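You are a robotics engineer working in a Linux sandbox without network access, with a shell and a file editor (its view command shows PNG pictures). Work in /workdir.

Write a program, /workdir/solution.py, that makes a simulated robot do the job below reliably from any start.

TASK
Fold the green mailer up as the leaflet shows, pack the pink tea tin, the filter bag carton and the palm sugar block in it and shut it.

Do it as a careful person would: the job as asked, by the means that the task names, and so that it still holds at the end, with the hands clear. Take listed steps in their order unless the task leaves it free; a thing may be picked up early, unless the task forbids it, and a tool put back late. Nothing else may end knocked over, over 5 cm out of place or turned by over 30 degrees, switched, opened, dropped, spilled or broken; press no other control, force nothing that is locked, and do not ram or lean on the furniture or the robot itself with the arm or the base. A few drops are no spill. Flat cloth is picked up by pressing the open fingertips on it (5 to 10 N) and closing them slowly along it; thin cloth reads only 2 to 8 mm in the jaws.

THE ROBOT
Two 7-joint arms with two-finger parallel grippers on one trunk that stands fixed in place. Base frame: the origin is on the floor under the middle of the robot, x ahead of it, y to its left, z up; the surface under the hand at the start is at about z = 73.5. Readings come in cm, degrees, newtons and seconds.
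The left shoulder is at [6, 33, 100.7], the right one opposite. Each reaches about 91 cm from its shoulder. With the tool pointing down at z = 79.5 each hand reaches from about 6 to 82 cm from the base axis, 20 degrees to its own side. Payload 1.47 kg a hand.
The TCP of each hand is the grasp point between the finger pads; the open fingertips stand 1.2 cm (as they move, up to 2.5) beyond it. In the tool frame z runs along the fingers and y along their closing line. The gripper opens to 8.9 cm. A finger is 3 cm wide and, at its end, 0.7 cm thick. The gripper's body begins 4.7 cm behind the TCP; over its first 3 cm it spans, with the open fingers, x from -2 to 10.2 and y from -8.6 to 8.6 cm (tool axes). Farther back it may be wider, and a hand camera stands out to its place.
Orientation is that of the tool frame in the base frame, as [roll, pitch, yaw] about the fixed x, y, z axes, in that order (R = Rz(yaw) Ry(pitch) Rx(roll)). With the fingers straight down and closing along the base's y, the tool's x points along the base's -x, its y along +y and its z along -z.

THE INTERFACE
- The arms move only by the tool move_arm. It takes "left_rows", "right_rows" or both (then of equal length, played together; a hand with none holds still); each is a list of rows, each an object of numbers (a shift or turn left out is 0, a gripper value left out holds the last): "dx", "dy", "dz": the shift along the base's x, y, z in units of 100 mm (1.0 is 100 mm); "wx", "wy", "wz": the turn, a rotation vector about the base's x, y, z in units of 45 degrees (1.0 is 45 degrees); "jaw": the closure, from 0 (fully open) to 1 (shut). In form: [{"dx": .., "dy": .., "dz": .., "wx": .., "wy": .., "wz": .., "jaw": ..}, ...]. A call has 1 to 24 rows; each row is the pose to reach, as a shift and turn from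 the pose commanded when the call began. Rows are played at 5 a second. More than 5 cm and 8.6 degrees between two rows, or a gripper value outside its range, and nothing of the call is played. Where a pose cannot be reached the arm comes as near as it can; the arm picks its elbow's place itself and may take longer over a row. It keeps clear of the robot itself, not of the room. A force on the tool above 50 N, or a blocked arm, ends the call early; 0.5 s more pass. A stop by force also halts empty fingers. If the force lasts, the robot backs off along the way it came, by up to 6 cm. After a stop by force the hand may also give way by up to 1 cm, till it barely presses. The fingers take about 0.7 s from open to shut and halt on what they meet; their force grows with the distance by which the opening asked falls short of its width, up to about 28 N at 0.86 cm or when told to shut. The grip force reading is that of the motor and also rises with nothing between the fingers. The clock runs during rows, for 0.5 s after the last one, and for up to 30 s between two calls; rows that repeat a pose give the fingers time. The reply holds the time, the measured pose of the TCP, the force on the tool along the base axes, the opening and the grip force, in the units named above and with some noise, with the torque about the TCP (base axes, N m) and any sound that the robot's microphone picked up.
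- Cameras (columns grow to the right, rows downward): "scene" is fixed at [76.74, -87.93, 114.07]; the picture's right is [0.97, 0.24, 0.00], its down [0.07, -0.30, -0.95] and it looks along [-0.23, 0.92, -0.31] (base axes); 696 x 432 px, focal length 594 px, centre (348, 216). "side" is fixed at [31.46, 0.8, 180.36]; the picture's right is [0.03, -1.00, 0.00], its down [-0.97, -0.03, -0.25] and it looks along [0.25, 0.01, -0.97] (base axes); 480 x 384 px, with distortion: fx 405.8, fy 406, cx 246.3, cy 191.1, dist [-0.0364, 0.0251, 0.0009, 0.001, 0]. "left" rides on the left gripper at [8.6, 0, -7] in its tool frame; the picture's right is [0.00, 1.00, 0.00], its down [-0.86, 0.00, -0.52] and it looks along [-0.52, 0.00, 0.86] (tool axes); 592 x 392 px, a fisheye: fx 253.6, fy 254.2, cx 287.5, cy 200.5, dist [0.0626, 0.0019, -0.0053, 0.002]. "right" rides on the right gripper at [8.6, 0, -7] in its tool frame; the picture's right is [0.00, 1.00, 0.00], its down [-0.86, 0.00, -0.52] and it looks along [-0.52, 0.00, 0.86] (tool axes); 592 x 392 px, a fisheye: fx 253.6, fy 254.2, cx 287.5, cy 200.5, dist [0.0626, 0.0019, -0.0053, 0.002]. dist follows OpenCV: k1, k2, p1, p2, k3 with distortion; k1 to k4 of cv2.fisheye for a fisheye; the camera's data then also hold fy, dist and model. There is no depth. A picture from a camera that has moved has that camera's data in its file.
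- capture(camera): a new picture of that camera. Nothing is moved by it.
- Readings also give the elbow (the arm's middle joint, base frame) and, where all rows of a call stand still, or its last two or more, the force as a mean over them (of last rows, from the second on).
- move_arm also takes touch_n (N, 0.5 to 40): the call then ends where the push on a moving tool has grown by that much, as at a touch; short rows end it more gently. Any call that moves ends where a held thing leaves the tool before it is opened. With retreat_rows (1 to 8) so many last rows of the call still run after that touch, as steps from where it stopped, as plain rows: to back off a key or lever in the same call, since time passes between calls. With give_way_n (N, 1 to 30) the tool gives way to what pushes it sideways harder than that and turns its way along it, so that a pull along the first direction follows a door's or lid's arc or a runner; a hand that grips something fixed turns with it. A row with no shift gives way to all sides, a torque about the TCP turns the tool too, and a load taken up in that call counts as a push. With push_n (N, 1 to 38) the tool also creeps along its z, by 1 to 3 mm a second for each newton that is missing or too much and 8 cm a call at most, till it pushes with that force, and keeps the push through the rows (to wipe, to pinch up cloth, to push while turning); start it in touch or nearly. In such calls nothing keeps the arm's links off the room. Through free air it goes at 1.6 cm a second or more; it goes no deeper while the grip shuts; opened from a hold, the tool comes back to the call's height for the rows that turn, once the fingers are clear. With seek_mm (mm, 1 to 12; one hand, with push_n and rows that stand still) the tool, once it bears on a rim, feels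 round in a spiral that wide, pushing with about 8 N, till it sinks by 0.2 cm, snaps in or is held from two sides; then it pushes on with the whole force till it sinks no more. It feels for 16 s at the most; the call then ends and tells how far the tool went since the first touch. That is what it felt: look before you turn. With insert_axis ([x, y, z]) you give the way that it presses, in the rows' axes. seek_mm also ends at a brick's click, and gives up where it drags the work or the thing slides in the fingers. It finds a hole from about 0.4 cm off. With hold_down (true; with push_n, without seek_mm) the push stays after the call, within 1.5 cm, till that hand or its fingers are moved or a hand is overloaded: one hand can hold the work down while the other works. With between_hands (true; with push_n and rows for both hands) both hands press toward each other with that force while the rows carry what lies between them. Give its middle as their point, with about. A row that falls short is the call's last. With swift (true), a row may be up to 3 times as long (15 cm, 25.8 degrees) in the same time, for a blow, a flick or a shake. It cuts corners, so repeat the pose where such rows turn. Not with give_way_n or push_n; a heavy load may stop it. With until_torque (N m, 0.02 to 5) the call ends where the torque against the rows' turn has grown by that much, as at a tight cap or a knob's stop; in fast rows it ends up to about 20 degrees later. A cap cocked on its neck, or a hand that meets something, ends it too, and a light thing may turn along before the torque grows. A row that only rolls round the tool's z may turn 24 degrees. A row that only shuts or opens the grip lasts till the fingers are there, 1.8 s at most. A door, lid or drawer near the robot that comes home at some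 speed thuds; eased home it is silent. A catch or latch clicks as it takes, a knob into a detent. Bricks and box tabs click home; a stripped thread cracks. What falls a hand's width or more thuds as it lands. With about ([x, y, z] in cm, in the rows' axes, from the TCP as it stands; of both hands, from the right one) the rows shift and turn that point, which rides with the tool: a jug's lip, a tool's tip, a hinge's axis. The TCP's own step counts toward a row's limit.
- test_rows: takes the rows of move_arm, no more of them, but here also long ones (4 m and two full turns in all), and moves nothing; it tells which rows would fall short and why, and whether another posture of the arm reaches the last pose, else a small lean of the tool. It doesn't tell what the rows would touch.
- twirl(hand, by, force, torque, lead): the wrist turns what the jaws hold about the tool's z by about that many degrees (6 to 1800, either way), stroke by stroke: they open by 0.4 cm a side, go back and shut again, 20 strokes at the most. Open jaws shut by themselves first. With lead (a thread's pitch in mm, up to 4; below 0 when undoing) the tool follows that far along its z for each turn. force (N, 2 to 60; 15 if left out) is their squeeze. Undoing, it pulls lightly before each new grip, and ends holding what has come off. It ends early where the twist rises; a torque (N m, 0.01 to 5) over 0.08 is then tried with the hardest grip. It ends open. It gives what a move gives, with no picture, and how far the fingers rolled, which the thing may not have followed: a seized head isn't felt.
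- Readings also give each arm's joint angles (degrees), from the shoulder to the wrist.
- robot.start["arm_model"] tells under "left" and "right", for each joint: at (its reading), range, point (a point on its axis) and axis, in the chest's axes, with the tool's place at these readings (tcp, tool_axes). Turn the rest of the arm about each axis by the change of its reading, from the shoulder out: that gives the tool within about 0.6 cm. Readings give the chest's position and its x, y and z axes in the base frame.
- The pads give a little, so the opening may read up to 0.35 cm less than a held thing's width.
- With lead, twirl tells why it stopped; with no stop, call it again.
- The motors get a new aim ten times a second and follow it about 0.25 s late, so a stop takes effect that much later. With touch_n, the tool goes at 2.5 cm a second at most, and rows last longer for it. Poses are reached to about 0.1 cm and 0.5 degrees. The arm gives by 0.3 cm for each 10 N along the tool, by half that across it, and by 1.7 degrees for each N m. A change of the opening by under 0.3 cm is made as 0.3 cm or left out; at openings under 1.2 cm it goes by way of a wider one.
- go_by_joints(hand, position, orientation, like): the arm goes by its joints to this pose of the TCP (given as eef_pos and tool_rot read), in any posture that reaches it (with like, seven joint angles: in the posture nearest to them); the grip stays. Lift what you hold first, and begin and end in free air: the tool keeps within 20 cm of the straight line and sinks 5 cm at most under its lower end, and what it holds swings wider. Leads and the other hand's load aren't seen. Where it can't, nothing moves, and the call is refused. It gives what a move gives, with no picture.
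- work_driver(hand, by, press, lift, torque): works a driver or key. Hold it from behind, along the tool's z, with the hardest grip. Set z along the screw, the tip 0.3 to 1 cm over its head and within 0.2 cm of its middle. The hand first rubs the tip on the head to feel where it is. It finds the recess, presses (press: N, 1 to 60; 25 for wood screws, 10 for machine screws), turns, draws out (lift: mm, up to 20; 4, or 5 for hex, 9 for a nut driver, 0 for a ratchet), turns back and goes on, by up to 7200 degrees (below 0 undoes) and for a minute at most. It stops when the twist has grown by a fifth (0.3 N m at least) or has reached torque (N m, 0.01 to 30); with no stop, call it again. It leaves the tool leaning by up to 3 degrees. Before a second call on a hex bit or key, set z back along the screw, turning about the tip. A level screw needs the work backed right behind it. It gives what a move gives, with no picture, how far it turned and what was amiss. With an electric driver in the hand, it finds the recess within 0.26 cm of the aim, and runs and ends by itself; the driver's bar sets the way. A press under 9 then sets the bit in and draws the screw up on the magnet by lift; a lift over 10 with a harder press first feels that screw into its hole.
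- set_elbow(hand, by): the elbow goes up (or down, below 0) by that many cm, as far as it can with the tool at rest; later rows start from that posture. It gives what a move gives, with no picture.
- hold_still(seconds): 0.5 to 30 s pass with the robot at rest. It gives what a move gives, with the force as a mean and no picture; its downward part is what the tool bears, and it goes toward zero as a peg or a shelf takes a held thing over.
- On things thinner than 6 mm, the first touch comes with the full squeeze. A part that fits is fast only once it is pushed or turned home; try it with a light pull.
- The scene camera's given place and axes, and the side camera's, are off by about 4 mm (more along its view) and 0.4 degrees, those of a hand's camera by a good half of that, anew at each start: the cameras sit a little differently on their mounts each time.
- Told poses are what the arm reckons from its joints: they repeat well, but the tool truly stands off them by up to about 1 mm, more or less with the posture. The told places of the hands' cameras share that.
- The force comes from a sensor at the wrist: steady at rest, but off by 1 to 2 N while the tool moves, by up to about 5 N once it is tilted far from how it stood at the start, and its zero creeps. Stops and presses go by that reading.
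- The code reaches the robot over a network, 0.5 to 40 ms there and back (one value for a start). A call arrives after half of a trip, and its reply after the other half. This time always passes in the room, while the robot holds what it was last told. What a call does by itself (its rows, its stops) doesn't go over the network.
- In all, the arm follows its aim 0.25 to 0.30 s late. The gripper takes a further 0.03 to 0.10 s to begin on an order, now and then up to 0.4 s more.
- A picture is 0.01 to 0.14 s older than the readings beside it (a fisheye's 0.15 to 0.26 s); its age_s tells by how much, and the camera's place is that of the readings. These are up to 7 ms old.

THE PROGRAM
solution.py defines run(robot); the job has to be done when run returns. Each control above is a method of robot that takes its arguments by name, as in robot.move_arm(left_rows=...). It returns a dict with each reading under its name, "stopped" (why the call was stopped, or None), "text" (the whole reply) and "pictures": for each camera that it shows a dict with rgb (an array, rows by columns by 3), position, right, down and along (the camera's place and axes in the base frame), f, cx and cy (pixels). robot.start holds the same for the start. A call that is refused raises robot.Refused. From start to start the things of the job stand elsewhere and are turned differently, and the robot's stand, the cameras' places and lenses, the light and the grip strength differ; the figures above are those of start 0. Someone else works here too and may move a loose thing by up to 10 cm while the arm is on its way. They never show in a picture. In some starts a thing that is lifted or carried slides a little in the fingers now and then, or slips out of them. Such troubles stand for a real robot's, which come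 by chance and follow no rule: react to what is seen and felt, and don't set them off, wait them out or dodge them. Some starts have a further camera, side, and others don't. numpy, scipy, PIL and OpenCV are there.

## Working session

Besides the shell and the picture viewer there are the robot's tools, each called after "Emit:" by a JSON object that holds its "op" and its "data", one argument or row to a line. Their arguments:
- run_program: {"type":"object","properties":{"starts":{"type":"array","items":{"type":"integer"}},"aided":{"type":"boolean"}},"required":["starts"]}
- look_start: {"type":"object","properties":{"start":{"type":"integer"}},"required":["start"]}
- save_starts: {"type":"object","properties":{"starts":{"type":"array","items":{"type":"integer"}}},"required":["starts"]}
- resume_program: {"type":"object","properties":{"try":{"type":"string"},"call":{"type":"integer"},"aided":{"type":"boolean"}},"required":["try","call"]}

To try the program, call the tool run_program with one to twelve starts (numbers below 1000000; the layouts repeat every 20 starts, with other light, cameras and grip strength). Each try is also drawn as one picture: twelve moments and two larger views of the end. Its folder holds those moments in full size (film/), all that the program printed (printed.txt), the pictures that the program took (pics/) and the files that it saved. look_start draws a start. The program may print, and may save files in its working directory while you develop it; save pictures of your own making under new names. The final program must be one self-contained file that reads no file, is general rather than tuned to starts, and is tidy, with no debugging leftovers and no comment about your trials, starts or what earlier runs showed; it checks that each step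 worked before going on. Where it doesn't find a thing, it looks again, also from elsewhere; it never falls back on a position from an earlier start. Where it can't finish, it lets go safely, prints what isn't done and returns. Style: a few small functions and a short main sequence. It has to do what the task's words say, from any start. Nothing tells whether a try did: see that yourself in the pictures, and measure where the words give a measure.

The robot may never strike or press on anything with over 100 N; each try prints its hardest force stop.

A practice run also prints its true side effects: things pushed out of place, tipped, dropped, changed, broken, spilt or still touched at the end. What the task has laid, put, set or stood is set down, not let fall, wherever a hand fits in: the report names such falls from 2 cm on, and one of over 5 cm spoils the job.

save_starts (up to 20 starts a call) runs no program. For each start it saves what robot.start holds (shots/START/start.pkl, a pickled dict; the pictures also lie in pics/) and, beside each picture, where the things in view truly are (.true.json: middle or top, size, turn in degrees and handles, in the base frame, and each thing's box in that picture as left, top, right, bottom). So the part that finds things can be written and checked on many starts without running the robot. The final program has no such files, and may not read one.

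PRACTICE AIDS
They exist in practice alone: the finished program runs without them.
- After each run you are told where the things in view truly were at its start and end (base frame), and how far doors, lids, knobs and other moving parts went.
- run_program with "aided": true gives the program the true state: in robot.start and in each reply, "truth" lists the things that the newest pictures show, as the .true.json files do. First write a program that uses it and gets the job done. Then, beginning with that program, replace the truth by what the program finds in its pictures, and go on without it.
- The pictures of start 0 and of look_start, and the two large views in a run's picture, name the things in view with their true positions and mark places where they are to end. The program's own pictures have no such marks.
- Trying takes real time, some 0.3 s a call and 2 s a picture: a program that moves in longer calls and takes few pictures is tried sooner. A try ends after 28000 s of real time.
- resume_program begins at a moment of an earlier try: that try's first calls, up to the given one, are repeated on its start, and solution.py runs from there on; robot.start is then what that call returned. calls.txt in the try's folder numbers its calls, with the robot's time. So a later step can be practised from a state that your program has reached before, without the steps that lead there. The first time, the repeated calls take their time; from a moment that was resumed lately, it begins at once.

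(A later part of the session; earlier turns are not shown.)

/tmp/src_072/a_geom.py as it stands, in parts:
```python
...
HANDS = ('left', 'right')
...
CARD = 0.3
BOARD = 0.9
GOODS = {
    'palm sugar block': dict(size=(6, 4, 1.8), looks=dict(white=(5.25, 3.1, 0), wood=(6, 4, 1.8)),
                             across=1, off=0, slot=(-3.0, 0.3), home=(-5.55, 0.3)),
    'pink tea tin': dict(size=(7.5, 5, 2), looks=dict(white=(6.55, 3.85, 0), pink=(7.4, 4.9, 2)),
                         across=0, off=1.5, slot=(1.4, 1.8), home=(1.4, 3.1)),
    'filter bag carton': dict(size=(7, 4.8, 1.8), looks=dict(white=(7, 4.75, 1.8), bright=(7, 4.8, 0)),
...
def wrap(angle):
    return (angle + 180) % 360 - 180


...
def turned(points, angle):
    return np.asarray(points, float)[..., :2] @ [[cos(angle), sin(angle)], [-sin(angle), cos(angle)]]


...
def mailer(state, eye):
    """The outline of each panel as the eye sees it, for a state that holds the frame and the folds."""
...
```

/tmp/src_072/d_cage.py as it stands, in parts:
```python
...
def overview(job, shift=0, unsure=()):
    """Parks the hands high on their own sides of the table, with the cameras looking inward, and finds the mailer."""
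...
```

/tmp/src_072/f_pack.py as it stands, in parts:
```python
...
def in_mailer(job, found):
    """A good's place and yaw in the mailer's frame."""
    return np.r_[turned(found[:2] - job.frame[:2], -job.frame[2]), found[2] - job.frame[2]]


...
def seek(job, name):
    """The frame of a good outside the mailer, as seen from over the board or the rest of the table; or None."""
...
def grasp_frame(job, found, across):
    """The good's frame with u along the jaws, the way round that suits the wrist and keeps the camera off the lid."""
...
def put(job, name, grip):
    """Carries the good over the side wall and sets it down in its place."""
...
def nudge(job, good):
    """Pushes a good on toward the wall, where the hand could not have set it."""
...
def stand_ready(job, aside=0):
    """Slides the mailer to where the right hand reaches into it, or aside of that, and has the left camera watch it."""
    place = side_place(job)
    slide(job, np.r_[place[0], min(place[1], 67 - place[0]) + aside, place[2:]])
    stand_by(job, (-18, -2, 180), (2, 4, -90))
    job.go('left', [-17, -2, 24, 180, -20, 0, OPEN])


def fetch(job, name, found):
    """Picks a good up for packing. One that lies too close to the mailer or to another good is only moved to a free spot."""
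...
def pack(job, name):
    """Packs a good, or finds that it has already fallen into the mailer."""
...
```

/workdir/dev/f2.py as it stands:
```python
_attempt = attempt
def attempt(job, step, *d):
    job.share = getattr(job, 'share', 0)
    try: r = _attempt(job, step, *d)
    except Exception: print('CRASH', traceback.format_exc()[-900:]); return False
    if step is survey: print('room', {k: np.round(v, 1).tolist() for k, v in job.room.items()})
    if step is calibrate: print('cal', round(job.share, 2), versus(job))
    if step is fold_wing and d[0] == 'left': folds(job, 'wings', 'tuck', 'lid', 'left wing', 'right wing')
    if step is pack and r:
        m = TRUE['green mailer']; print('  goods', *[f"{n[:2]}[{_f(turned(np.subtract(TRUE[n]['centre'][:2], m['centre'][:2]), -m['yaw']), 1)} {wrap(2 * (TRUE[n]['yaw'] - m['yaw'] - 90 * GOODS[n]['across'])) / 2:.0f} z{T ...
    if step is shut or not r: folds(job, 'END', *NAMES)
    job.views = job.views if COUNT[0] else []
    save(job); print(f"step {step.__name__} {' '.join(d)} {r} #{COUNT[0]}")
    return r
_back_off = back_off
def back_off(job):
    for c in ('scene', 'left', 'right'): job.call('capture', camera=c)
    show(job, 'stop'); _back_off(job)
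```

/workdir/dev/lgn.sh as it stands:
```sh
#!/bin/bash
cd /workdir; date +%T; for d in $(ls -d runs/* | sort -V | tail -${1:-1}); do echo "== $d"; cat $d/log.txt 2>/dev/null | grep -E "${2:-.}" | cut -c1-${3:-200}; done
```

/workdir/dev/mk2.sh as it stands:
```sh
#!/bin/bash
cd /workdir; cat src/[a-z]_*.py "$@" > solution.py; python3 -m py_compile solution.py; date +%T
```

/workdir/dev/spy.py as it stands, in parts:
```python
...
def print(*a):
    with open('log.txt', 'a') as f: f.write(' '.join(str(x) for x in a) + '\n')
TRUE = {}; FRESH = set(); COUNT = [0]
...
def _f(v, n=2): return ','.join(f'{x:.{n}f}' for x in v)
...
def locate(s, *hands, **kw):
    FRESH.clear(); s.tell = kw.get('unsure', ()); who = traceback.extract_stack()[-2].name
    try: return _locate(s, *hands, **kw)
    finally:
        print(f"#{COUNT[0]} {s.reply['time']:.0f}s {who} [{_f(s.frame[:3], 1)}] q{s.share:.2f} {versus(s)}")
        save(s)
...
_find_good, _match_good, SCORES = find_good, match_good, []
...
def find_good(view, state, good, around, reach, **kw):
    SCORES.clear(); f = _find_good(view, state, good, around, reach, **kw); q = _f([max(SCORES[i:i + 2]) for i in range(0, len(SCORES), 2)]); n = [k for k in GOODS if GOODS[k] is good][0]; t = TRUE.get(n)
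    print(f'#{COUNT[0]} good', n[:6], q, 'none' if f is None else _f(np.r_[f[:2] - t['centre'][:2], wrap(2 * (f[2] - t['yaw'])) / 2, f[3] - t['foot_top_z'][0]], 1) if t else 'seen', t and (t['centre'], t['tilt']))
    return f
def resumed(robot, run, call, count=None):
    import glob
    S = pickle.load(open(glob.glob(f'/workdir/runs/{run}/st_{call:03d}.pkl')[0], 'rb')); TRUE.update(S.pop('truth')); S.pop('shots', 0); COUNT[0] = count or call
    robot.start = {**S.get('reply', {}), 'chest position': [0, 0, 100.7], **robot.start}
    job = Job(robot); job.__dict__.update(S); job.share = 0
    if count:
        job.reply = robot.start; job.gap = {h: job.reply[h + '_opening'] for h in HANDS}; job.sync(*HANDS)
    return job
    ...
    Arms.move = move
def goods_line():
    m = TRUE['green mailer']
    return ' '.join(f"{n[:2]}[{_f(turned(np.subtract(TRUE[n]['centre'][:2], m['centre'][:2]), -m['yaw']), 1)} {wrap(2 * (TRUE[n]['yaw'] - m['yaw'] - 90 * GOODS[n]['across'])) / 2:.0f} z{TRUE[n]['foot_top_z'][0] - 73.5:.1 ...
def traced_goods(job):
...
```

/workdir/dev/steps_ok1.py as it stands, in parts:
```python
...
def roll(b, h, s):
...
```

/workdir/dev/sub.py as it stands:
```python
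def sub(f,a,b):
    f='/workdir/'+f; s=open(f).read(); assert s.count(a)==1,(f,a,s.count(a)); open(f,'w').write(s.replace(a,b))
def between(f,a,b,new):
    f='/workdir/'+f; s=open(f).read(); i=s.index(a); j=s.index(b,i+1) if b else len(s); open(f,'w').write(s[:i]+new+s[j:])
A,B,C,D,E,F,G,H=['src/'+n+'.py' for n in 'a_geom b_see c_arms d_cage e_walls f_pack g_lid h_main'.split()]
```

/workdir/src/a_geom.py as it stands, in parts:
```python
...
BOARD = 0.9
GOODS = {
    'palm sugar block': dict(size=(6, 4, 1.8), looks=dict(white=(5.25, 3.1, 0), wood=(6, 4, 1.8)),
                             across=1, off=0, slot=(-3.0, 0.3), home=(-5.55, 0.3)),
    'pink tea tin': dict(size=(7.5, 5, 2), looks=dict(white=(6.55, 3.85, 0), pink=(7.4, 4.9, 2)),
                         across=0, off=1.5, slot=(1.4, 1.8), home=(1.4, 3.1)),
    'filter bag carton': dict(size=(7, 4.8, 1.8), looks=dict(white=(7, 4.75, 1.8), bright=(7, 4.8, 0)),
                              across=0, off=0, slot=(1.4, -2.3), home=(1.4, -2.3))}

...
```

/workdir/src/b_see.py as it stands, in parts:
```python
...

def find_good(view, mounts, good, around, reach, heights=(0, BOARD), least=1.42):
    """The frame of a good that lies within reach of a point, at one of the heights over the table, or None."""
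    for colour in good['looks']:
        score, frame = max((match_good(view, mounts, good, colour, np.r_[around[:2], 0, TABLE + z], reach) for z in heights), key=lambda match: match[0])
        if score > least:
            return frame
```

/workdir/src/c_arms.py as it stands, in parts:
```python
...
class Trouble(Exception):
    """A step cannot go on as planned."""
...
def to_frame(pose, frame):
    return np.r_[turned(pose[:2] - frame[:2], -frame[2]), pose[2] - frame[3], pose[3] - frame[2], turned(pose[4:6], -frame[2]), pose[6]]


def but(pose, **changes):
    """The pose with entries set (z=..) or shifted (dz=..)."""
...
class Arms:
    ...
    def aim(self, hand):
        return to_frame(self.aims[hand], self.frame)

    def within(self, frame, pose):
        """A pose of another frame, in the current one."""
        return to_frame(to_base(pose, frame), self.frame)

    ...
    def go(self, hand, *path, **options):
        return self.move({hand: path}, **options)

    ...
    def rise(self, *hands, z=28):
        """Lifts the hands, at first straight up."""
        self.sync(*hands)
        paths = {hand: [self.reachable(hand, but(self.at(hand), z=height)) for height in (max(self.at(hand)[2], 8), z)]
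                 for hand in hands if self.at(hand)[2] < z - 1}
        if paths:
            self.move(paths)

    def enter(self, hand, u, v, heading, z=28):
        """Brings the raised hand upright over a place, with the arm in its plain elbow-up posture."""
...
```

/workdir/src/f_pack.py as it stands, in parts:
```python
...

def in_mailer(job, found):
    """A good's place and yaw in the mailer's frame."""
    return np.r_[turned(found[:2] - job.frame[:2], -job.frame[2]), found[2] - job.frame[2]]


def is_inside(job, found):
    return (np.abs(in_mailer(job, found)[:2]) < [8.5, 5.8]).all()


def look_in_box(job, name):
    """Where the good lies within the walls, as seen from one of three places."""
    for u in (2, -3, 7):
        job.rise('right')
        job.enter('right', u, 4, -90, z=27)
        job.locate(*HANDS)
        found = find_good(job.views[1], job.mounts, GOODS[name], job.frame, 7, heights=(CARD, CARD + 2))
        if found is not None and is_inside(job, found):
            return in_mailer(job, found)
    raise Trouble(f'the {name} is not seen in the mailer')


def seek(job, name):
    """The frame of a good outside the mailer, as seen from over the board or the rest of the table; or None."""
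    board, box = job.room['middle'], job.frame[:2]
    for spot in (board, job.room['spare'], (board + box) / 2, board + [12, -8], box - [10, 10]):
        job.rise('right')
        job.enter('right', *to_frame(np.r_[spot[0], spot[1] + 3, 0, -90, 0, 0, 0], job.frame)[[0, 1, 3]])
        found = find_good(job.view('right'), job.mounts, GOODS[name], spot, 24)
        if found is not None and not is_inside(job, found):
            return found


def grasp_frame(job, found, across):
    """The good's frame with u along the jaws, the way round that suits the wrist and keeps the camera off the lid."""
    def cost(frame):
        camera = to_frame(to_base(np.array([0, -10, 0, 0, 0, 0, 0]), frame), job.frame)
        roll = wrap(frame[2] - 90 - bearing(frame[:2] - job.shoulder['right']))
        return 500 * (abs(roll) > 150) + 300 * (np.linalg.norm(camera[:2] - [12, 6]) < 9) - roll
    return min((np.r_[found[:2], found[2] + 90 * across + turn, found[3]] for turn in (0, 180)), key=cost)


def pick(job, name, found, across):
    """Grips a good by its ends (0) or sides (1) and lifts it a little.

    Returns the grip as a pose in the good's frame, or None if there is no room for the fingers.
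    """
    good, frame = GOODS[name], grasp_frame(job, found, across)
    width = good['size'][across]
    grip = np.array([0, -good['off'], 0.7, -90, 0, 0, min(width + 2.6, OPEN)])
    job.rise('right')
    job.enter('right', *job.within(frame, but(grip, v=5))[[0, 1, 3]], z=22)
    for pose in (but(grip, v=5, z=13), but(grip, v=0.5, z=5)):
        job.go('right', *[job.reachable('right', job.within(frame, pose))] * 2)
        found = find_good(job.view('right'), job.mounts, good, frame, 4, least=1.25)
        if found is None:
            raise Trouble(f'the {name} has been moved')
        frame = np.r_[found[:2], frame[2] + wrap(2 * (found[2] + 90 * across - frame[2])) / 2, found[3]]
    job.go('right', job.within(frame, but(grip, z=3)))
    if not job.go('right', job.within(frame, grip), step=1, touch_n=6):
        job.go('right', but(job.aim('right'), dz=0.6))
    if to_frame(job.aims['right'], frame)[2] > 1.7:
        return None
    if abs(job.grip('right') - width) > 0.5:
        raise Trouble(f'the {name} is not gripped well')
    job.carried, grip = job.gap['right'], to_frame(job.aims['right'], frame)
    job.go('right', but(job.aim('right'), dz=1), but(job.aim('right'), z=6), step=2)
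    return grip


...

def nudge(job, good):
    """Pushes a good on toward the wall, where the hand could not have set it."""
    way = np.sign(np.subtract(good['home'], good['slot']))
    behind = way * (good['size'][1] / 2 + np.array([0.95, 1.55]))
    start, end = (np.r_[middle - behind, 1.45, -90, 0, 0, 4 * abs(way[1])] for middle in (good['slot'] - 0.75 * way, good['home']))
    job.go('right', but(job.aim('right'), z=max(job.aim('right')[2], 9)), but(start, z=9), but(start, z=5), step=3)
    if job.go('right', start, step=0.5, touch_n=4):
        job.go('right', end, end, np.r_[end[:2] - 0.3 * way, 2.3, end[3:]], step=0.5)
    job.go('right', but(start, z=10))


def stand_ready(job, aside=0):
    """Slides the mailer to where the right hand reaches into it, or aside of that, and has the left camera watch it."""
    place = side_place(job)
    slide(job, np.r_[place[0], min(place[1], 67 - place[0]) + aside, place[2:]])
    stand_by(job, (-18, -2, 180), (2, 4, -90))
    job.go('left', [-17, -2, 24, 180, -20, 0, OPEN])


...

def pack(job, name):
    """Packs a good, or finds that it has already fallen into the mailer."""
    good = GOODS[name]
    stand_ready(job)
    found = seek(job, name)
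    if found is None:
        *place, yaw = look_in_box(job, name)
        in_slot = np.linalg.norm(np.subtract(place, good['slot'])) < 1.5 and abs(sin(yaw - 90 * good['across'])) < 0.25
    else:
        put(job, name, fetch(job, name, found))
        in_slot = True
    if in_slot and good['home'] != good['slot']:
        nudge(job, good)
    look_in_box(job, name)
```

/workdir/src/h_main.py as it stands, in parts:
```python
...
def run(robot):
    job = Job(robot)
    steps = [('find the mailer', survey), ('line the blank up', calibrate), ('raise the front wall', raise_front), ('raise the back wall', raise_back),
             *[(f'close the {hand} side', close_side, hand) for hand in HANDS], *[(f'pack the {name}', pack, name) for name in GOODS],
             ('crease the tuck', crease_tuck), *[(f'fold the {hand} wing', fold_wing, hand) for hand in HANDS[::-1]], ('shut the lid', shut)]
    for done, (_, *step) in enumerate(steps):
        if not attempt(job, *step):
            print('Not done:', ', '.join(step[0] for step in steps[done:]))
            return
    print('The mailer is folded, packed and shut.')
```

```bash
cd /workdir && dev/lgn.sh 1
```

```text
20:29:57
== runs/081_start76
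#263 457s begin R[-3.05,0.37,7.90] F[0.3,-0.0,-0.3]
#266 458s work R[-3.03,0.37,6.39] F[0,-0,0] o4.0 pa[-3.0,0.4 1 z5.1-6.9] box[47.9, 19.1],-90.0
#269 460s lower R[-3.05,0.44,3.93] F[0,-0,0] o4.0 pa[-3.1,0.5 1 z2.6-4.4] box[47.9, 19.1],-90.0
#272 464s lower R[-3.11,0.39,1.56] F[0,0,1] o4.0 pa[-3.1,0.4 1 z0.3-2.1] box[47.9, 19.1],-90.0
rest 1.0570672514981823
#275 466s release R[-3.06,0.32,6.58] F[0,-0,1] o4.5 pa[-3.1,0.4 1 z0.3-2.1] box[47.9, 19.1],-90.0
#278 468s drag R[-2.31,0.40,2.93] F[0,0,1] o1.7 pa[-3.1,0.4 1 z0.3-2.1] box[47.9, 19.1],-90.0
#281 469s drag R[-2.30,0.36,2.33] F[0,0,1] o1.7 pa[-3.2,0.4 1 z0.3-2.1] box[47.9, 19.1],-90.0
#284 472s drag R[-4.51,0.44,2.32] F[2,-1,4] o1.7 pa[-5.1,0.4 1 z0.3-2.1] box[48.0, 19.1],-90.0
#287 473s drag R[-4.57,0.26,8.81] F[1,-0,0] o1.7 pa[-5.1,0.4 1 z0.3-2.1] box[48.0, 19.1],-90.0
#290 475s drag R[-4.56,0.07,2.68] F[0,-0,0] o1.7 pa[-5.1,0.4 1 z0.3-2.1] box[48.0, 19.1],-90.0
#293 476s drag R[-4.66,0.13,2.36] F[0,-0,1] o1.7 pa[-5.1,0.4 1 z0.3-2.1] box[48.0, 19.1],-90.0
#297 483s drag R[2.79,-1.47,2.32] F[-0,0,2] o1.7 pa[1.2,-0.8 0 z0.3-2.1] box[48.0, 19.1],-90.0
#300 485s drag R[2.81,-1.50,8.94] F[0,-0,1] o1.7 pa[1.2,-0.8 0 z0.3-2.1] box[48.0, 19.1],-90.0
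#303 486s drag R[1.93,-2.92,2.83] F[0,-0,1] o1.7 pa[1.2,-0.8 0 z0.3-2.1] box[48.0, 19.1],-90.0
#306 488s drag R[1.96,-2.92,2.30] F[0,0,1] o1.7 pa[1.2,-0.8 0 z0.3-2.1] box[48.0, 19.1],-90.0
#309 492s drag R[1.87,0.51,2.30] F[2,-4,8] o1.7 pa[1.1,2.6 -1 z0.3-2.1] box[48.0, 19.1],-90.0
#312 493s drag R[1.99,0.67,8.52] F[1,-0,1] o1.7 pa[1.2,2.6 -1 z0.3-2.1] box[48.1, 19.1],-89.0
#315 495s drag R[2.96,0.73,2.46] F[0,-1,1] o0.0 pa[1.2,2.6 -1 z0.3-2.1] box[48.2, 19.1],-89.0
#318 496s drag R[2.95,0.72,2.27] F[1,0,1] o0.0 pa[1.1,2.6 -1 z0.3-2.1] box[48.2, 19.1],-89.0
#322 503s drag R[-4.57,-1.13,2.30] F[2,0,4] o0.0 pa[-5.1,1.2 1 z0.3-2.1] box[48.1, 19.2],-89.0
#325 504s drag R[-4.64,-1.11,8.94] F[0,1,1] o0.0 pa[-5.1,1.2 1 z0.3-2.1] box[48.1, 19.2],-89.0
```

```bash
cd /workdir && python3 - <<'E'
exec(open('dev/sub.py').read())
between(A,"GOODS = {","\n\n\n# ---",'''GOODS = {
    'palm sugar block': dict(size=(6, 4, 1.8), looks=dict(white=(5.25, 3.1, 0), wood=(6, 4, 1.8)),
                             across=1, slot=(-3.0, 0.3), home=(-5.6, 0.3)),
    'pink tea tin': dict(size=(7.5, 5, 2), looks=dict(white=(6.55, 3.85, 0), pink=(7.4, 4.9, 2)),
                         across=0, slot=(1.25, 0.3), home=(1.25, 3.15)),
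    'filter bag carton': dict(size=(7, 4.8, 1.8), looks=dict(white=(7, 4.75, 1.8), bright=(7, 4.8, 0)),
                              across=0, slot=(1.4, -2.3), home=(1.4, -2.2))}''')
sub(B,"heights=(0, BOARD), least=1.42","heights=(0, BOARD, BOARD + 2), least=1.42")
between(F,"def in_mailer(","def seek(",'''def in_mailer(job, found):
    """A good's place and yaw in the mailer's frame."""
    return np.r_[turned(found[:2] - job.frame[:2], -job.frame[2]), found[2] - job.frame[2]]


def is_inside(job, found):
    return (np.abs(in_mailer(job, found)[:2]) < [8.5, 5.8]).all()


def look_in_box(job, good):
    """The place of a good within the walls and how far it is askew, as seen from one of three places; or None."""
    for u in (2, -3, 7):
        job.rise('right')
        job.enter('right', u, 4, -90, z=27)
        job.locate(*HANDS)
        found = find_good(job.views[1], job.mounts, good, job.frame, 7, heights=(CARD, CARD + 2))
        if found is not None and is_inside(job, found):
            place = in_mailer(job, found)
            return place[:2], wrap(2 * (place[2] - 90 * good['across'])) / 2


def look_down(job, spot):
    """A view from straight over a spot of the table."""
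    job.rise('right')
    job.enter('right', *to_frame(np.r_[spot[0], spot[1] + 8, 0, -90, 0, 0, 0], job.frame)[[0, 1, 3]])
    return job.view('right')


''')
between(F,"def seek(","def grasp_frame(",'''def seek(job, good):
    """The frame of a good outside the mailer, as seen from over the board or the rest of the table; or None."""
    board, box = job.room['middle'], job.frame[:2]
    for spot in (board, job.room['spare'], (board + box) / 2, board + [12, -8], box - [10, 10]):
        found = find_good(look_down(job, spot - [0, 5]), job.mounts, good, spot, 24)
        if found is not None and not is_inside(job, found):
            return found


def lay_flat(job, good):
    """Looks between the mailer and the board for a good that has landed on an edge, and tips it over."""
    (long, wide, thick), colour = good['size'], list(good['looks'])[-1]
    spots = np.linspace(job.frame[:2] - [0, 14], job.room['middle'] - [0, 8], 5)
    stand_ready(job, aside=12)
    for spot in spots:
        view = look_down(job, spot)
        for size in ((long, thick, wide), (wide, thick, long)):
            found = find_good(view, job.mounts, dict(size=size, looks={colour: size}), spot, 12, heights=(0, BOARD), least=1.2)
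            if found is not None:
                frame = grasp_frame(job, found, 1)
                side = np.sign(turned(job.room['spare'] - frame[:2], -frame[2])[0])
                start, end = (job.within(frame, np.array([side * u, 0, size[2] - 1, -90, 0, 0, 0])) for u in (-3.5, 1.5))
                job.enter('right', *start[[0, 1, 3]], z=22)
                job.go('right', but(start, dz=3))
                if job.go('right', start, step=0.5, touch_n=4):
                    job.go('right', end, but(end, dz=3), step=0.5)
                return


''')
sub(F,"grip = np.array([0, -good['off'], 0.7,","grip = np.array([0, 0, 0.7,")
sub(F,"frame, 4, least=1.25)","frame, 4, least=1.1)")
between(F,"def nudge(","def stand_ready(",'''def drag(job, good, place, goal, turn):
    """Presses on top of a good in the mailer and slides it from its place toward a goal, as far as the hand has room."""
    low, high, turn = np.array([-5, -3.3]), np.array([5, 0.5]), np.clip(turn, -40, 40)
    offset = np.clip(0, low - np.minimum(place, goal), high - np.maximum(place, goal))
    first = np.clip(place + offset, low, high)
    last = np.clip(goal + turned(first - place, turn), low, high)
    start = np.r_[first, CARD + good['size'][2], -90 - turn / 2, 0, 0, 0]
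    job.go('right', but(start, z=24), but(start, z=6))
    job.go('right', but(start, dz=-0.6), step=0.3, touch_n=4)
    start = job.aim('right')
    end = np.r_[last, start[2], -90 + turn / 2, 0, 0, 0]
    job.go('right', start, start, end, end, step=0.3, turn=3, push_n=6)
    job.go('right', but(job.aim('right'), dz=1), but(job.aim('right'), z=9), step=2)


def settle(job, good, low, high):
    """Slides a good until it lies square, with its middle between two points; returns whether it is seen in the mailer."""
    for _ in range(4):
        seen = look_in_box(job, good)
        if seen is None:
            return False
        (place, skew), goal = seen, np.clip(seen[0], low, high)
        if np.abs(goal - place).max() + abs(skew) / 20 < 0.4:
            break
        drag(job, good, place, goal, -skew)
    return True


''')
between(F,"def pack(",None,'''def pack(job, name):
    """Packs a good, unless it has already fallen into the mailer, and slides it out of the next one's way."""
    good = GOODS[name]
    stand_ready(job)
    found = seek(job, good)
    if found is not None:
        put(job, name, fetch(job, name, found))
    if not settle(job, good, good['home'], good['home']):
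        lay_flat(job, good)
        raise Trouble(f'the {name} is not seen in the mailer')


def make_room(job):
    """Slides the goods clear of where the lid's wings and tuck come down."""
    stand_ready(job)
    for good in GOODS.values():
        half = np.roll(good['size'][:2], good['across']) / 2
        settle(job, good, [-7.2, -4.35] + half, [7.2, 5.9] - half)


''')
sub(H,"for name in GOODS],\n             ('crease the tuck'","for name in GOODS],\n             ('make room for the lid', make_room), ('crease the tuck'")
s=open('dev/spy.py').read()
s=s.replace("q = _f([max(SCORES[i:i + 2]) for i in range(0, len(SCORES), 2)]); n = [k for k in GOODS if GOODS[k] is good][0]","k = len(kw.get('heights', (0, 0, 0))); q = _f([max(SCORES[i:i + k]) for i in range(0, len(SCORES), k)]); n = [k for k in GOODS if sorted(GOODS[k]['size']) == sorted(good['size'])][0]")
open('dev/spy.py','w').write(s)
s=open('dev/f2.py').read()
i=s.index("    if step is pack and r:"); j=s.index("    if step is shut or")
s=s[:i]+"    if step in (pack, make_room) and r: print('  goods', goods_line(True))\n"+s[j:]
open('dev/f2.py','w').write(s)
s=open('dev/spy.py').read()
s=s.replace("def goods_line():","def goods_line(stale=False):").replace("if n in FRESH and abs(","if (n in FRESH or stale and n in TRUE) and abs(")
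open('dev/spy.py','w').write(s)
E
cat > dev/f3.py <<'E'
_lower = lower
def lower(job, pose):
    r = _lower(job, pose); print('   rest %.2f' % r); return r
_drag = drag
def drag(job, good, place, goal, turn):
    print('   drag', _f(place, 1), '>', _f(goal, 1), round(turn), '|', goods_line(True)); _drag(job, good, place, goal, turn)
def run(robot):
    job = resumed(robot, '073_start72', 269)
    back_off(job); overview(job)
    for step in [(pack, 'pink tea tin'), (pack, 'filter bag carton'), (make_room,)]:
        if not attempt(job, *step): return
E
dev/mk2.sh dev/spy.py dev/f2.py dev/f3.py
```

```text
20:32:55
```

Emit:
{"op": "resume_program", "data": {
  "try": "073_start72",
  "call": 269,
  "aided": true
}}

```text
start 72: the program ran to its end; ended at 977 s after 353 calls; force stops 0; side effects: none; picture: runs/082_start72/film.png
truly, at the start (base frame, cm): green mailer middle [49.6, 13.2, 73.6], turned 67.0 degrees; pink tea tin middle [60.2, -12.9, 75.4], turned -179.0 degrees; green mailer inside top [49.2, 13.4, 73.8], turned 67.0 degrees; filter bag carton middle [59.7, -21.8, 75.3], turned 172.0 degrees; palm sugar block middle [59.2, -30.8, 75.3], turned 180.0 degrees; green mailer back wall middle [41.2, 16.8, 73.6], turned to -0.0 degrees (shut 90.0, open 0.0); green mailer left back ear middle [36.8, 6.1, 73.6], turned to 0.0 degrees (shut 90.0, open 0.0); green mailer lid middle [33.1, 20.3, 73.6], turned to -0.0 degrees (shut 90.0, open 0.0); green mailer right back ear middle [46.0, 27.4, 73.6], turned to 0.0 degrees (shut 90.0, open 0.0); green mailer left outer wall middle [44.6, 1.7, 73.6], turned to -0.0 degrees (shut 90.0, open 0.0); green mailer right outer wall middle [54.5, 24.7, 73.6], turned to -0.0 degrees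 (shut 90.0, open 0.0); green mailer front wall middle [57.8, 9.6, 73.6], turned to 0.0 degrees (shut 90.0, open 0.0); green mailer left lid wing middle [28.8, 10.7, 73.6], turned to 0.0 degrees (shut 90.0, open 0.0); green mailer left inner wall middle [41.9, -4.6, 73.6], turned to 0.0 degrees (shut 90.0, open 0.0); green mailer right lid wing middle [37.2, 30.0, 73.6], turned to 0.0 degrees (shut 90.0, open 0.0); green mailer left wall top middle [43.2, -1.5, 73.6], turned to 0.0 degrees (shut 90.0, open 0.0)
truly, at the end (base frame, cm): green mailer middle [48.2, 18.5, 73.6], turned -89.0 degrees; pink tea tin middle [51.3, 17.5, 74.8], turned 91.0 degrees; green mailer inside top [48.6, 18.6, 73.8], turned -89.0 degrees; filter bag carton middle [46.0, 17.2, 74.7], turned -89.0 degrees; palm sugar block middle [48.2, 24.4, 74.7], turned -2.0 degrees; green mailer tuck flap middle [54.6, 18.6, 94.2], turned to 0.7 degrees (shut 90.0, open 0.0); green mailer lid middle [54.3, 18.6, 85.7], turned to -1.5 degrees (shut 90.0, open 0.0); green mailer left lid wing middle [54.2, 29.2, 85.8], turned to 0.8 degrees (shut 90.0, open 0.0); green mailer right lid wing middle [54.5, 8.1, 85.8], turned to -1.2 degrees (shut 90.0, open 0.0); green mailer left wall top middle [48.1, 27.6, 79.9], turned to 93.4 degrees (shut 90.0, open 0.0); green mailer right wall top middle [48.3, 9.5, 79.9], turned to 91.8 degrees (shut 90.0, open 0.0); green mailer left outer wall middle [48.1, 27.9, 76.8], turned to 89.6 degrees (shut 90.0, open 0.0); green mailer left front ear middle [44.8, 27.5, 76.7], turned to 89.5 degrees (shut 90.0, open 0.0); green mailer left inner wall middle [48.1, 27.2, 76.8], turned to 85.9 degrees (shut 90.0, open 0.0); green mailer left back ear middle [51.4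, 27.6, 76.7], turned to 89.5 degrees (shut 90.0, open 0.0); green mailer front wall middle [42.3, 18.5, 76.8], turned to 90.0 degrees (shut 90.0, open 0.0)
truly, parts that move: green mailer back wall turns from 90 (shut) to 0 (open) degrees: -0 at the start, -0 to 152.7 on the way, 89.6 at the end; green mailer left back ear turns from 90 (shut) to 0 (open) degrees: 0 at the start, -45.1 to 153.7 on the way, 89.5 at the end; green mailer lid turns from 90 (shut) to 0 (open) degrees: -0 at the start, -2.1 to 11.3 on the way, -1.5 at the end; green mailer right back ear turns from 90 (shut) to 0 (open) degrees: 0 at the start, -45.1 to 159.3 on the way, 89.5 at the end; green mailer left outer wall turns from 90 (shut) to 0 (open) degrees: -0 at the start, -0 to 90.4 on the way, 89.6 at the end; green mailer right outer wall turns from 90 (shut) to 0 (open) degrees: -0 at the start, -0 to 90.4 on the way, 89.6 at the end; green mailer front wall turns from 90 (shut) to 0 (open) degrees: 0 at the start, 0 to 151.8 on the way, 90 at the end; green mailer left lid wing turns from 90 (shut) to 0 (open) degrees: 0 at the start, 0 to 0.9 on the way, 0.8 at the end
```

```bash
cd /workdir && dev/lgn.sh 1 "good|drag|rest|TROUBLE|step|CRASH|!|  f "
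```

```text
20:42:19
== runs/082_start72
#285 good pink t 0.32,0.45 none ([46.4, 4.1, 76.0], 90)
#287 good pink t 0.71,0.68 none ([46.4, 4.1, 76.0], 90)
#289 good pink t 0.71,0.59 none ([46.4, 4.1, 76.0], 90)
#291 good pink t 0.72,-0.43 none ([46.4, 4.1, 76.0], 90)
#293 good pink t 0.59,0.89 none ([46.4, 4.1, 76.0], 90)
#296 good pink t 0.55,-0.49 none ([46.4, 4.1, 76.0], 90)
#300 good pink t 0.44,-0.48 none ([46.4, 4.1, 76.0], 90)
#303 good pink t 0.52,-0.48 none ([46.4, 4.1, 76.0], 90)
#323 good pink t 1.78 -0.2,0.1,-0.5,0.9 ([46.4, 4.1, 76.0], 90)
   TROUBLE 327 the pink tea tin is not seen in the mailer < pack:1102
#355 good pink t 0.89,0.70 none ([43.5, 4.3, 74.5], 0)
#357 good pink t 1.66 0.0,-0.7,-0.9,0.9 ([43.5, 4.3, 74.5], 0)
#378 good pink t 1.78 -0.2,0.1,-0.2,0.0 ([43.5, 4.3, 74.5], 0)
#380 good pink t 1.69 -0.2,0.1,-0.4,0.0 ([43.5, 4.3, 74.5], 0)
   rest -0.08
   TROUBLE 389 the pink tea tin lay too close to something < fetch:1090 pack:1099
#417 good pink t 1.71 -0.0,0.1,0.5,0.0 ([44.1, -19.9, 74.5], 0)
#420 good pink t 1.73 0.0,0.0,-0.2,0.0 ([44.1, -19.9, 74.5], 0)
#422 good pink t 1.70 0.0,0.0,0.3,0.0 ([44.1, -19.9, 74.5], 0)
   rest 0.81
#440 good pink t 1.77 0.0,-0.1,-0.1,0.0 ([48.3, 17.3, 74.8], 0)
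   drag 1.3,0.1 > 1.2,3.1 1 | pa[-5.6,0.1 0 z0.3-2.1] pi[1.3,0.3 0 z0.3-2.3] box[48.0, 18.6],-90.0
#448 good pink t 1.78 0.0,0.1,0.3,0.0 ([51.3, 17.5, 74.8], 0)
  goods pa[-5.6,0.1 0 z0.3-2.1] pi[1.1,3.1 0 z0.3-2.3] box[48.2, 18.5],-89.0
step pack pink tea tin True #448
#456 good filter 1.77 -0.1,-0.2,0.7,2.0 ([59.7, -21.8, 75.3], 0)
#459 good filter 1.77 0.0,0.1,-0.2,0.0 ([59.7, -21.8, 75.3], 0)
#461 good filter 1.63 0.1,0.0,-0.3,0.0 ([59.7, -21.8, 75.3], 0)
   rest -0.03
#479 good filter 1.78 -0.2,-0.0,0.1,2.0 ([46.0, 17.2, 74.7], 0)
  goods pa[-5.9,0.1 -3 z0.3-2.1] pi[1.1,3.1 0 z0.3-2.3] fi[1.3,-2.2 0 z0.3-2.1] box[48.2, 18.5],-89.0
step pack filter bag carton True #479
#488 good palm s 1.71 0.0,0.2,0.0,0.0 ([48.2, 24.4, 74.7], 0)
   drag -5.9,0.0 > -5.2,0.0 3 | pa[-5.9,0.1 -3 z0.3-2.1] pi[1.1,3.1 0 z0.3-2.3] fi[1.3,-2.2 0 z0.3-2.1] box[48.2, 18.5],-89.0
   TROUBLE 489 out of reach, : row 3 (row 3: the arm is stretched; short by 2.4 cm and 0.0 degrees) < drag:1051 drag:1343
#506 good palm s 1.72 -0.1,0.2,0.3,0.0 ([48.2, 24.4, 74.7], 0)
   drag -5.9,-0.0 > -5.2,-0.0 3 | pa[-5.9,0.1 -3 z0.3-2.1] pi[1.1,3.1 0 z0.3-2.3] fi[1.3,-2.2 0 z0.3-2.1] box[48.2, 18.5],-89.0
   TROUBLE 507 out of reach, : row 2 (row 2: the arm is stretched; short by 1.9 cm and 0.0 degrees) < drag:1051 drag:1343
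#524 good palm s 1.72 -0.0,0.2,0.5,0.0 ([48.2, 24.4, 74.7], 0)
   drag -5.9,-0.0 > -5.2,-0.0 2 | pa[-5.9,0.1 -3 z0.3-2.1] pi[1.1,3.1 0 z0.3-2.3] fi[1.3,-2.2 0 z0.3-2.1] box[48.2, 18.5],-89.0
   TROUBLE 525 out of reach, : row 2 (row 2: the arm is stretched; short by 1.9 cm and 0.0 degrees) < drag:1051 drag:1343
#542 good palm s 1.72 0.0,0.2,0.1,0.0 ([48.2, 24.4, 74.7], 0)
   drag -5.9,0.0 > -5.2,0.0 3 | pa[-5.9,0.1 -3 z0.3-2.1] pi[1.1,3.1 0 z0.3-2.3] fi[1.3,-2.2 0 z0.3-2.1] box[48.2, 18.5],-89.0
   TROUBLE 543 out of reach, : row 2 (row 2: the arm is stretched; short by 2.0 cm and 0.0 degrees) < drag:1051 drag:1343
#560 good palm s 1.71 0.0,0.2,-0.0,0.0 ([48.2, 24.4, 74.7], 0)
   drag -5.9,0.0 > -5.2,0.0 3 | pa[-5.9,0.1 -3 z0.3-2.1] pi[1.1,3.1 0 z0.3-2.3] fi[1.3,-2.2 0 z0.3-2.1] box[48.2, 18.5],-89.0
   TROUBLE 561 out of reach, : row 2 (row 2: the arm is stretched; short by 1.9 cm and 0.0 degrees) < drag:1051 drag:1343
#578 good palm s 1.72 -0.1,0.2,-0.0,0.0 ([48.2, 24.4, 74.7], 0)
   drag -5.9,-0.0 > -5.2,-0.0 3 | pa[-5.9,0.1 -3 z0.3-2.1] pi[1.1,3.1 0 z0.3-2.3] fi[1.3,-2.2 0 z0.3-2.1] box[48.2, 18.5],-89.0
   TROUBLE 579 out of reach, : row 2 (row 2: the arm is stretched; short by 1.7 cm and 0.0 degrees) < drag:1051 drag:1343
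#596 good palm s 1.72 -0.0,0.2,0.2,0.0 ([48.2, 24.4, 74.7], 0)
   drag -5.9,0.0 > -5.2,0.0 3 | pa[-5.9,0.1 -3 z0.3-2.1] pi[1.1,3.1 0 z0.3-2.3] fi[1.3,-2.2 0 z0.3-2.1] box[48.2, 18.5],-89.0
   TROUBLE 597 out of reach, : row 2 (row 2: the arm is stretched; short by 2.0 cm and 0.0 degrees) < drag:1051 drag:1343
#614 good palm s 1.72 -0.1,0.1,0.1,0.0 ([48.2, 24.4, 74.7], 0)
   drag -5.9,-0.0 > -5.2,-0.0 3 | pa[-5.9,0.1 -3 z0.3-2.1] pi[1.1,3.1 0 z0.3-2.3] fi[1.3,-2.2 0 z0.3-2.1] box[48.2, 18.5],-89.0
   TROUBLE 615 out of reach, : row 2 (row 2: the arm is stretched; short by 2.1 cm and 0.0 degrees) < drag:1051 drag:1343
step make_room  False #622
```

```bash
cd /workdir && wc -l src/* && cat src/f_pack.py
```

```text
  106 src/a_geom.py
  181 src/b_see.py
  265 src/c_arms.py
  110 src/d_cage.py
  240 src/e_walls.py
  210 src/f_pack.py
   73 src/g_lid.py
   37 src/h_main.py
 1222 total
# ---------------------------------------------------------------- packing

OVER_WALL = 11.5


def in_mailer(job, found):
    """A good's place and yaw in the mailer's frame."""
    return np.r_[turned(found[:2] - job.frame[:2], -job.frame[2]), found[2] - job.frame[2]]


def is_inside(job, found):
    return (np.abs(in_mailer(job, found)[:2]) < [8.5, 5.8]).all()


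def look_in_box(job, good):
    """The place of a good within the walls and how far it is askew, as seen from one of three places; or None."""
    for u in (2, -3, 7):
        job.rise('right')
        job.enter('right', u, 4, -90, z=27)
        job.locate(*HANDS)
        found = find_good(job.views[1], job.mounts, good, job.frame, 7, heights=(CARD, CARD + 2))
        if found is not None and is_inside(job, found):
            place = in_mailer(job, found)
            return place[:2], wrap(2 * (place[2] - 90 * good['across'])) / 2


def look_down(job, spot):
    """A view from straight over a spot of the table."""
    job.rise('right')
    job.enter('right', *to_frame(np.r_[spot[0], spot[1] + 8, 0, -90, 0, 0, 0], job.frame)[[0, 1, 3]])
    return job.view('right')


def seek(job, good):
    """The frame of a good outside the mailer, as seen from over the board or the rest of the table; or None."""
    board, box = job.room['middle'], job.frame[:2]
    for spot in (board, job.room['spare'], (board + box) / 2, board + [12, -8], box - [10, 10]):
        found = find_good(look_down(job, spot - [0, 5]), job.mounts, good, spot, 24)
        if found is not None and not is_inside(job, found):
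            return found


def lay_flat(job, good):
    """Looks between the mailer and the board for a good that has landed on an edge, and tips it over."""
    (long, wide, thick), colour = good['size'], list(good['looks'])[-1]
    spots = np.linspace(job.frame[:2] - [0, 14], job.room['middle'] - [0, 8], 5)
    stand_ready(job, aside=12)
    for spot in spots:
        view = look_down(job, spot)
        for size in ((long, thick, wide), (wide, thick, long)):
            found = find_good(view, job.mounts, dict(size=size, looks={colour: size}), spot, 12, heights=(0, BOARD), least=1.2)
            if found is not None:
                frame = grasp_frame(job, found, 1)
                side = np.sign(turned(job.room['spare'] - frame[:2], -frame[2])[0])
                start, end = (job.within(frame, np.array([side * u, 0, size[2] - 1, -90, 0, 0, 0])) for u in (-3.5, 1.5))
                job.enter('right', *start[[0, 1, 3]], z=22)
                job.go('right', but(start, dz=3))
                if job.go('right', start, step=0.5, touch_n=4):
                    job.go('right', end, but(end, dz=3), step=0.5)
                return


def grasp_frame(job, found, across):
    """The good's frame with u along the jaws, the way round that suits the wrist and keeps the camera off the lid."""
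    def cost(frame):
        camera = to_frame(to_base(np.array([0, -10, 0, 0, 0, 0, 0]), frame), job.frame)
        roll = wrap(frame[2] - 90 - bearing(frame[:2] - job.shoulder['right']))
        return 500 * (abs(roll) > 150) + 300 * (np.linalg.norm(camera[:2] - [12, 6]) < 9) - roll
    return min((np.r_[found[:2], found[2] + 90 * across + turn, found[3]] for turn in (0, 180)), key=cost)


def pick(job, name, found, across):
    """Grips a good by its ends (0) or sides (1) and lifts it a little.

    Returns the grip as a pose in the good's frame, or None if there is no room for the fingers.
    """
    good, frame = GOODS[name], grasp_frame(job, found, across)
    width = good['size'][across]
    grip = np.array([0, 0, 0.7, -90, 0, 0, min(width + 2.6, OPEN)])
    job.rise('right')
    job.enter('right', *job.within(frame, but(grip, v=5))[[0, 1, 3]], z=22)
    for pose in (but(grip, v=5, z=13), but(grip, v=0.5, z=5)):
        job.go('right', *[job.reachable('right', job.within(frame, pose))] * 2)
        found = find_good(job.view('right'), job.mounts, good, frame, 4, least=1.1)
        if found is None:
            raise Trouble(f'the {name} has been moved')
        frame = np.r_[found[:2], frame[2] + wrap(2 * (found[2] + 90 * across - frame[2])) / 2, found[3]]
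    job.go('right', job.within(frame, but(grip, z=3)))
    if not job.go('right', job.within(frame, grip), step=1, touch_n=6):
        job.go('right', but(job.aim('right'), dz=0.6))
    if to_frame(job.aims['right'], frame)[2] > 1.7:
        return None
    if abs(job.grip('right') - width) > 0.5:
        raise Trouble(f'the {name} is not gripped well')
    job.carried, grip = job.gap['right'], to_frame(job.aims['right'], frame)
    job.go('right', but(job.aim('right'), dz=1), but(job.aim('right'), z=6), step=2)
    return grip


def holds_good(job):
    return 0 < job.carried < job.reply['right_opening'] + 0.6


def lower(job, pose):
    """Lowers the held good by touch, pressing it level at the end; returns how far above the pose it came to rest."""
    if job.go('right', but(pose, dz=3.4), step=0.5, touch_n=6):
        job.go('right', but(pose, dz=-1.2), step=0.2, touch_n=10)
    return job.at('right')[2] - pose[2]


def release(job):
    job.carried, free = 0, but(job.at('right'), dz=0.1, dgap=0.8)
    job.go('right', free, free, but(free, dz=5))


def lay_aside(job):
    """Sets the held good down on the free spot of the table."""
    spot, here = job.room['spare'], job.aim('right')
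    pose = to_frame(np.r_[spot, TABLE + 0.3, bearing(spot - job.shoulder['right']) - 90, 0, 0, here[6]], job.frame)
    way_out = [but(here, z=OVER_WALL), but(here, z=OVER_WALL, u=22)] if here[0] < 18 else [but(here, z=6)]
    job.go('right', *way_out, but(pose, z=6), step=3)
    lower(job, pose)
    release(job)


def put(job, name, grip):
    """Carries the good over the side wall and sets it down in its place."""
    good = GOODS[name]
    down = but(grip, du=good['slot'][0], dv=good['slot'][1], dz=CARD)
    for path in ([but(job.aim('right'), u=28, v=-3), but(down, u=28, v=-3, z=6), but(down, u=20, v=-3, z=OVER_WALL)],
                 [but(down, v=-1, z=OVER_WALL), but(down, z=8)]):
        job.go('right', *path, step=3)
        job.confirm(*HANDS)
        if not holds_good(job):
            raise Trouble(f'the {name} has slipped from the fingers')
    job.go('right', but(down, z=6.5), step=1)
    if lower(job, down) > 3.3:
        raise Trouble(f'something is in the way of the {name}')
    release(job)


def drag(job, good, place, goal, turn):
    """Presses on top of a good in the mailer and slides it from its place toward a goal, as far as the hand has room."""
    low, high, turn = np.array([-5, -3.3]), np.array([5, 0.5]), np.clip(turn, -40, 40)
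    offset = np.clip(0, low - np.minimum(place, goal), high - np.maximum(place, goal))
    first = np.clip(place + offset, low, high)
    last = np.clip(goal + turned(first - place, turn), low, high)
    start = np.r_[first, CARD + good['size'][2], -90 - turn / 2, 0, 0, 0]
    job.go('right', but(start, z=24), but(start, z=6))
    job.go('right', but(start, dz=-0.6), step=0.3, touch_n=4)
    start = job.aim('right')
    end = np.r_[last, start[2], -90 + turn / 2, 0, 0, 0]
    job.go('right', start, start, end, end, step=0.3, turn=3, push_n=6)
    job.go('right', but(job.aim('right'), dz=1), but(job.aim('right'), z=9), step=2)


def settle(job, good, low, high):
    """Slides a good until it lies square, with its middle between two points; returns whether it is seen in the mailer."""
    for _ in range(4):
        seen = look_in_box(job, good)
        if seen is None:
            return False
        (place, skew), goal = seen, np.clip(seen[0], low, high)
        if np.abs(goal - place).max() + abs(skew) / 20 < 0.4:
            break
        drag(job, good, place, goal, -skew)
    return True


def stand_ready(job, aside=0):
    """Slides the mailer to where the right hand reaches into it, or aside of that, and has the left camera watch it."""
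    place = side_place(job)
    slide(job, np.r_[place[0], min(place[1], 67 - place[0]) + aside, place[2:]])
    stand_by(job, (-18, -2, 180), (2, 4, -90))
    job.go('left', [-17, -2, 24, 180, -20, 0, OPEN])


def fetch(job, name, found):
    """Picks a good up for packing. One that lies too close to the mailer or to another good is only moved to a free spot."""
    across, close = GOODS[name]['across'], np.linalg.norm(found[:2] - job.frame[:2]) < 20
    if close:
        stand_ready(job, aside=12)
    grip = pick(job, name, found, across)
    if grip is not None and not close:
        return grip
    if grip is not None or pick(job, name, found, 1 - across) is not None:
        lay_aside(job)
    raise Trouble(f'the {name} lay too close to something')


def pack(job, name):
    """Packs a good, unless it has already fallen into the mailer, and slides it out of the next one's way."""
    good = GOODS[name]
    stand_ready(job)
    found = seek(job, good)
    if found is not None:
        put(job, name, fetch(job, name, found))
    if not settle(job, good, good['home'], good['home']):
        lay_flat(job, good)
        raise Trouble(f'the {name} is not seen in the mailer')


def make_room(job):
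    """Slides the goods clear of where the lid's wings and tuck come down."""
    stand_ready(job)
    for good in GOODS.values():
        half = np.roll(good['size'][:2], good['across']) / 2
        settle(job, good, [-7.2, -4.35] + half, [7.2, 5.9] - half)
```

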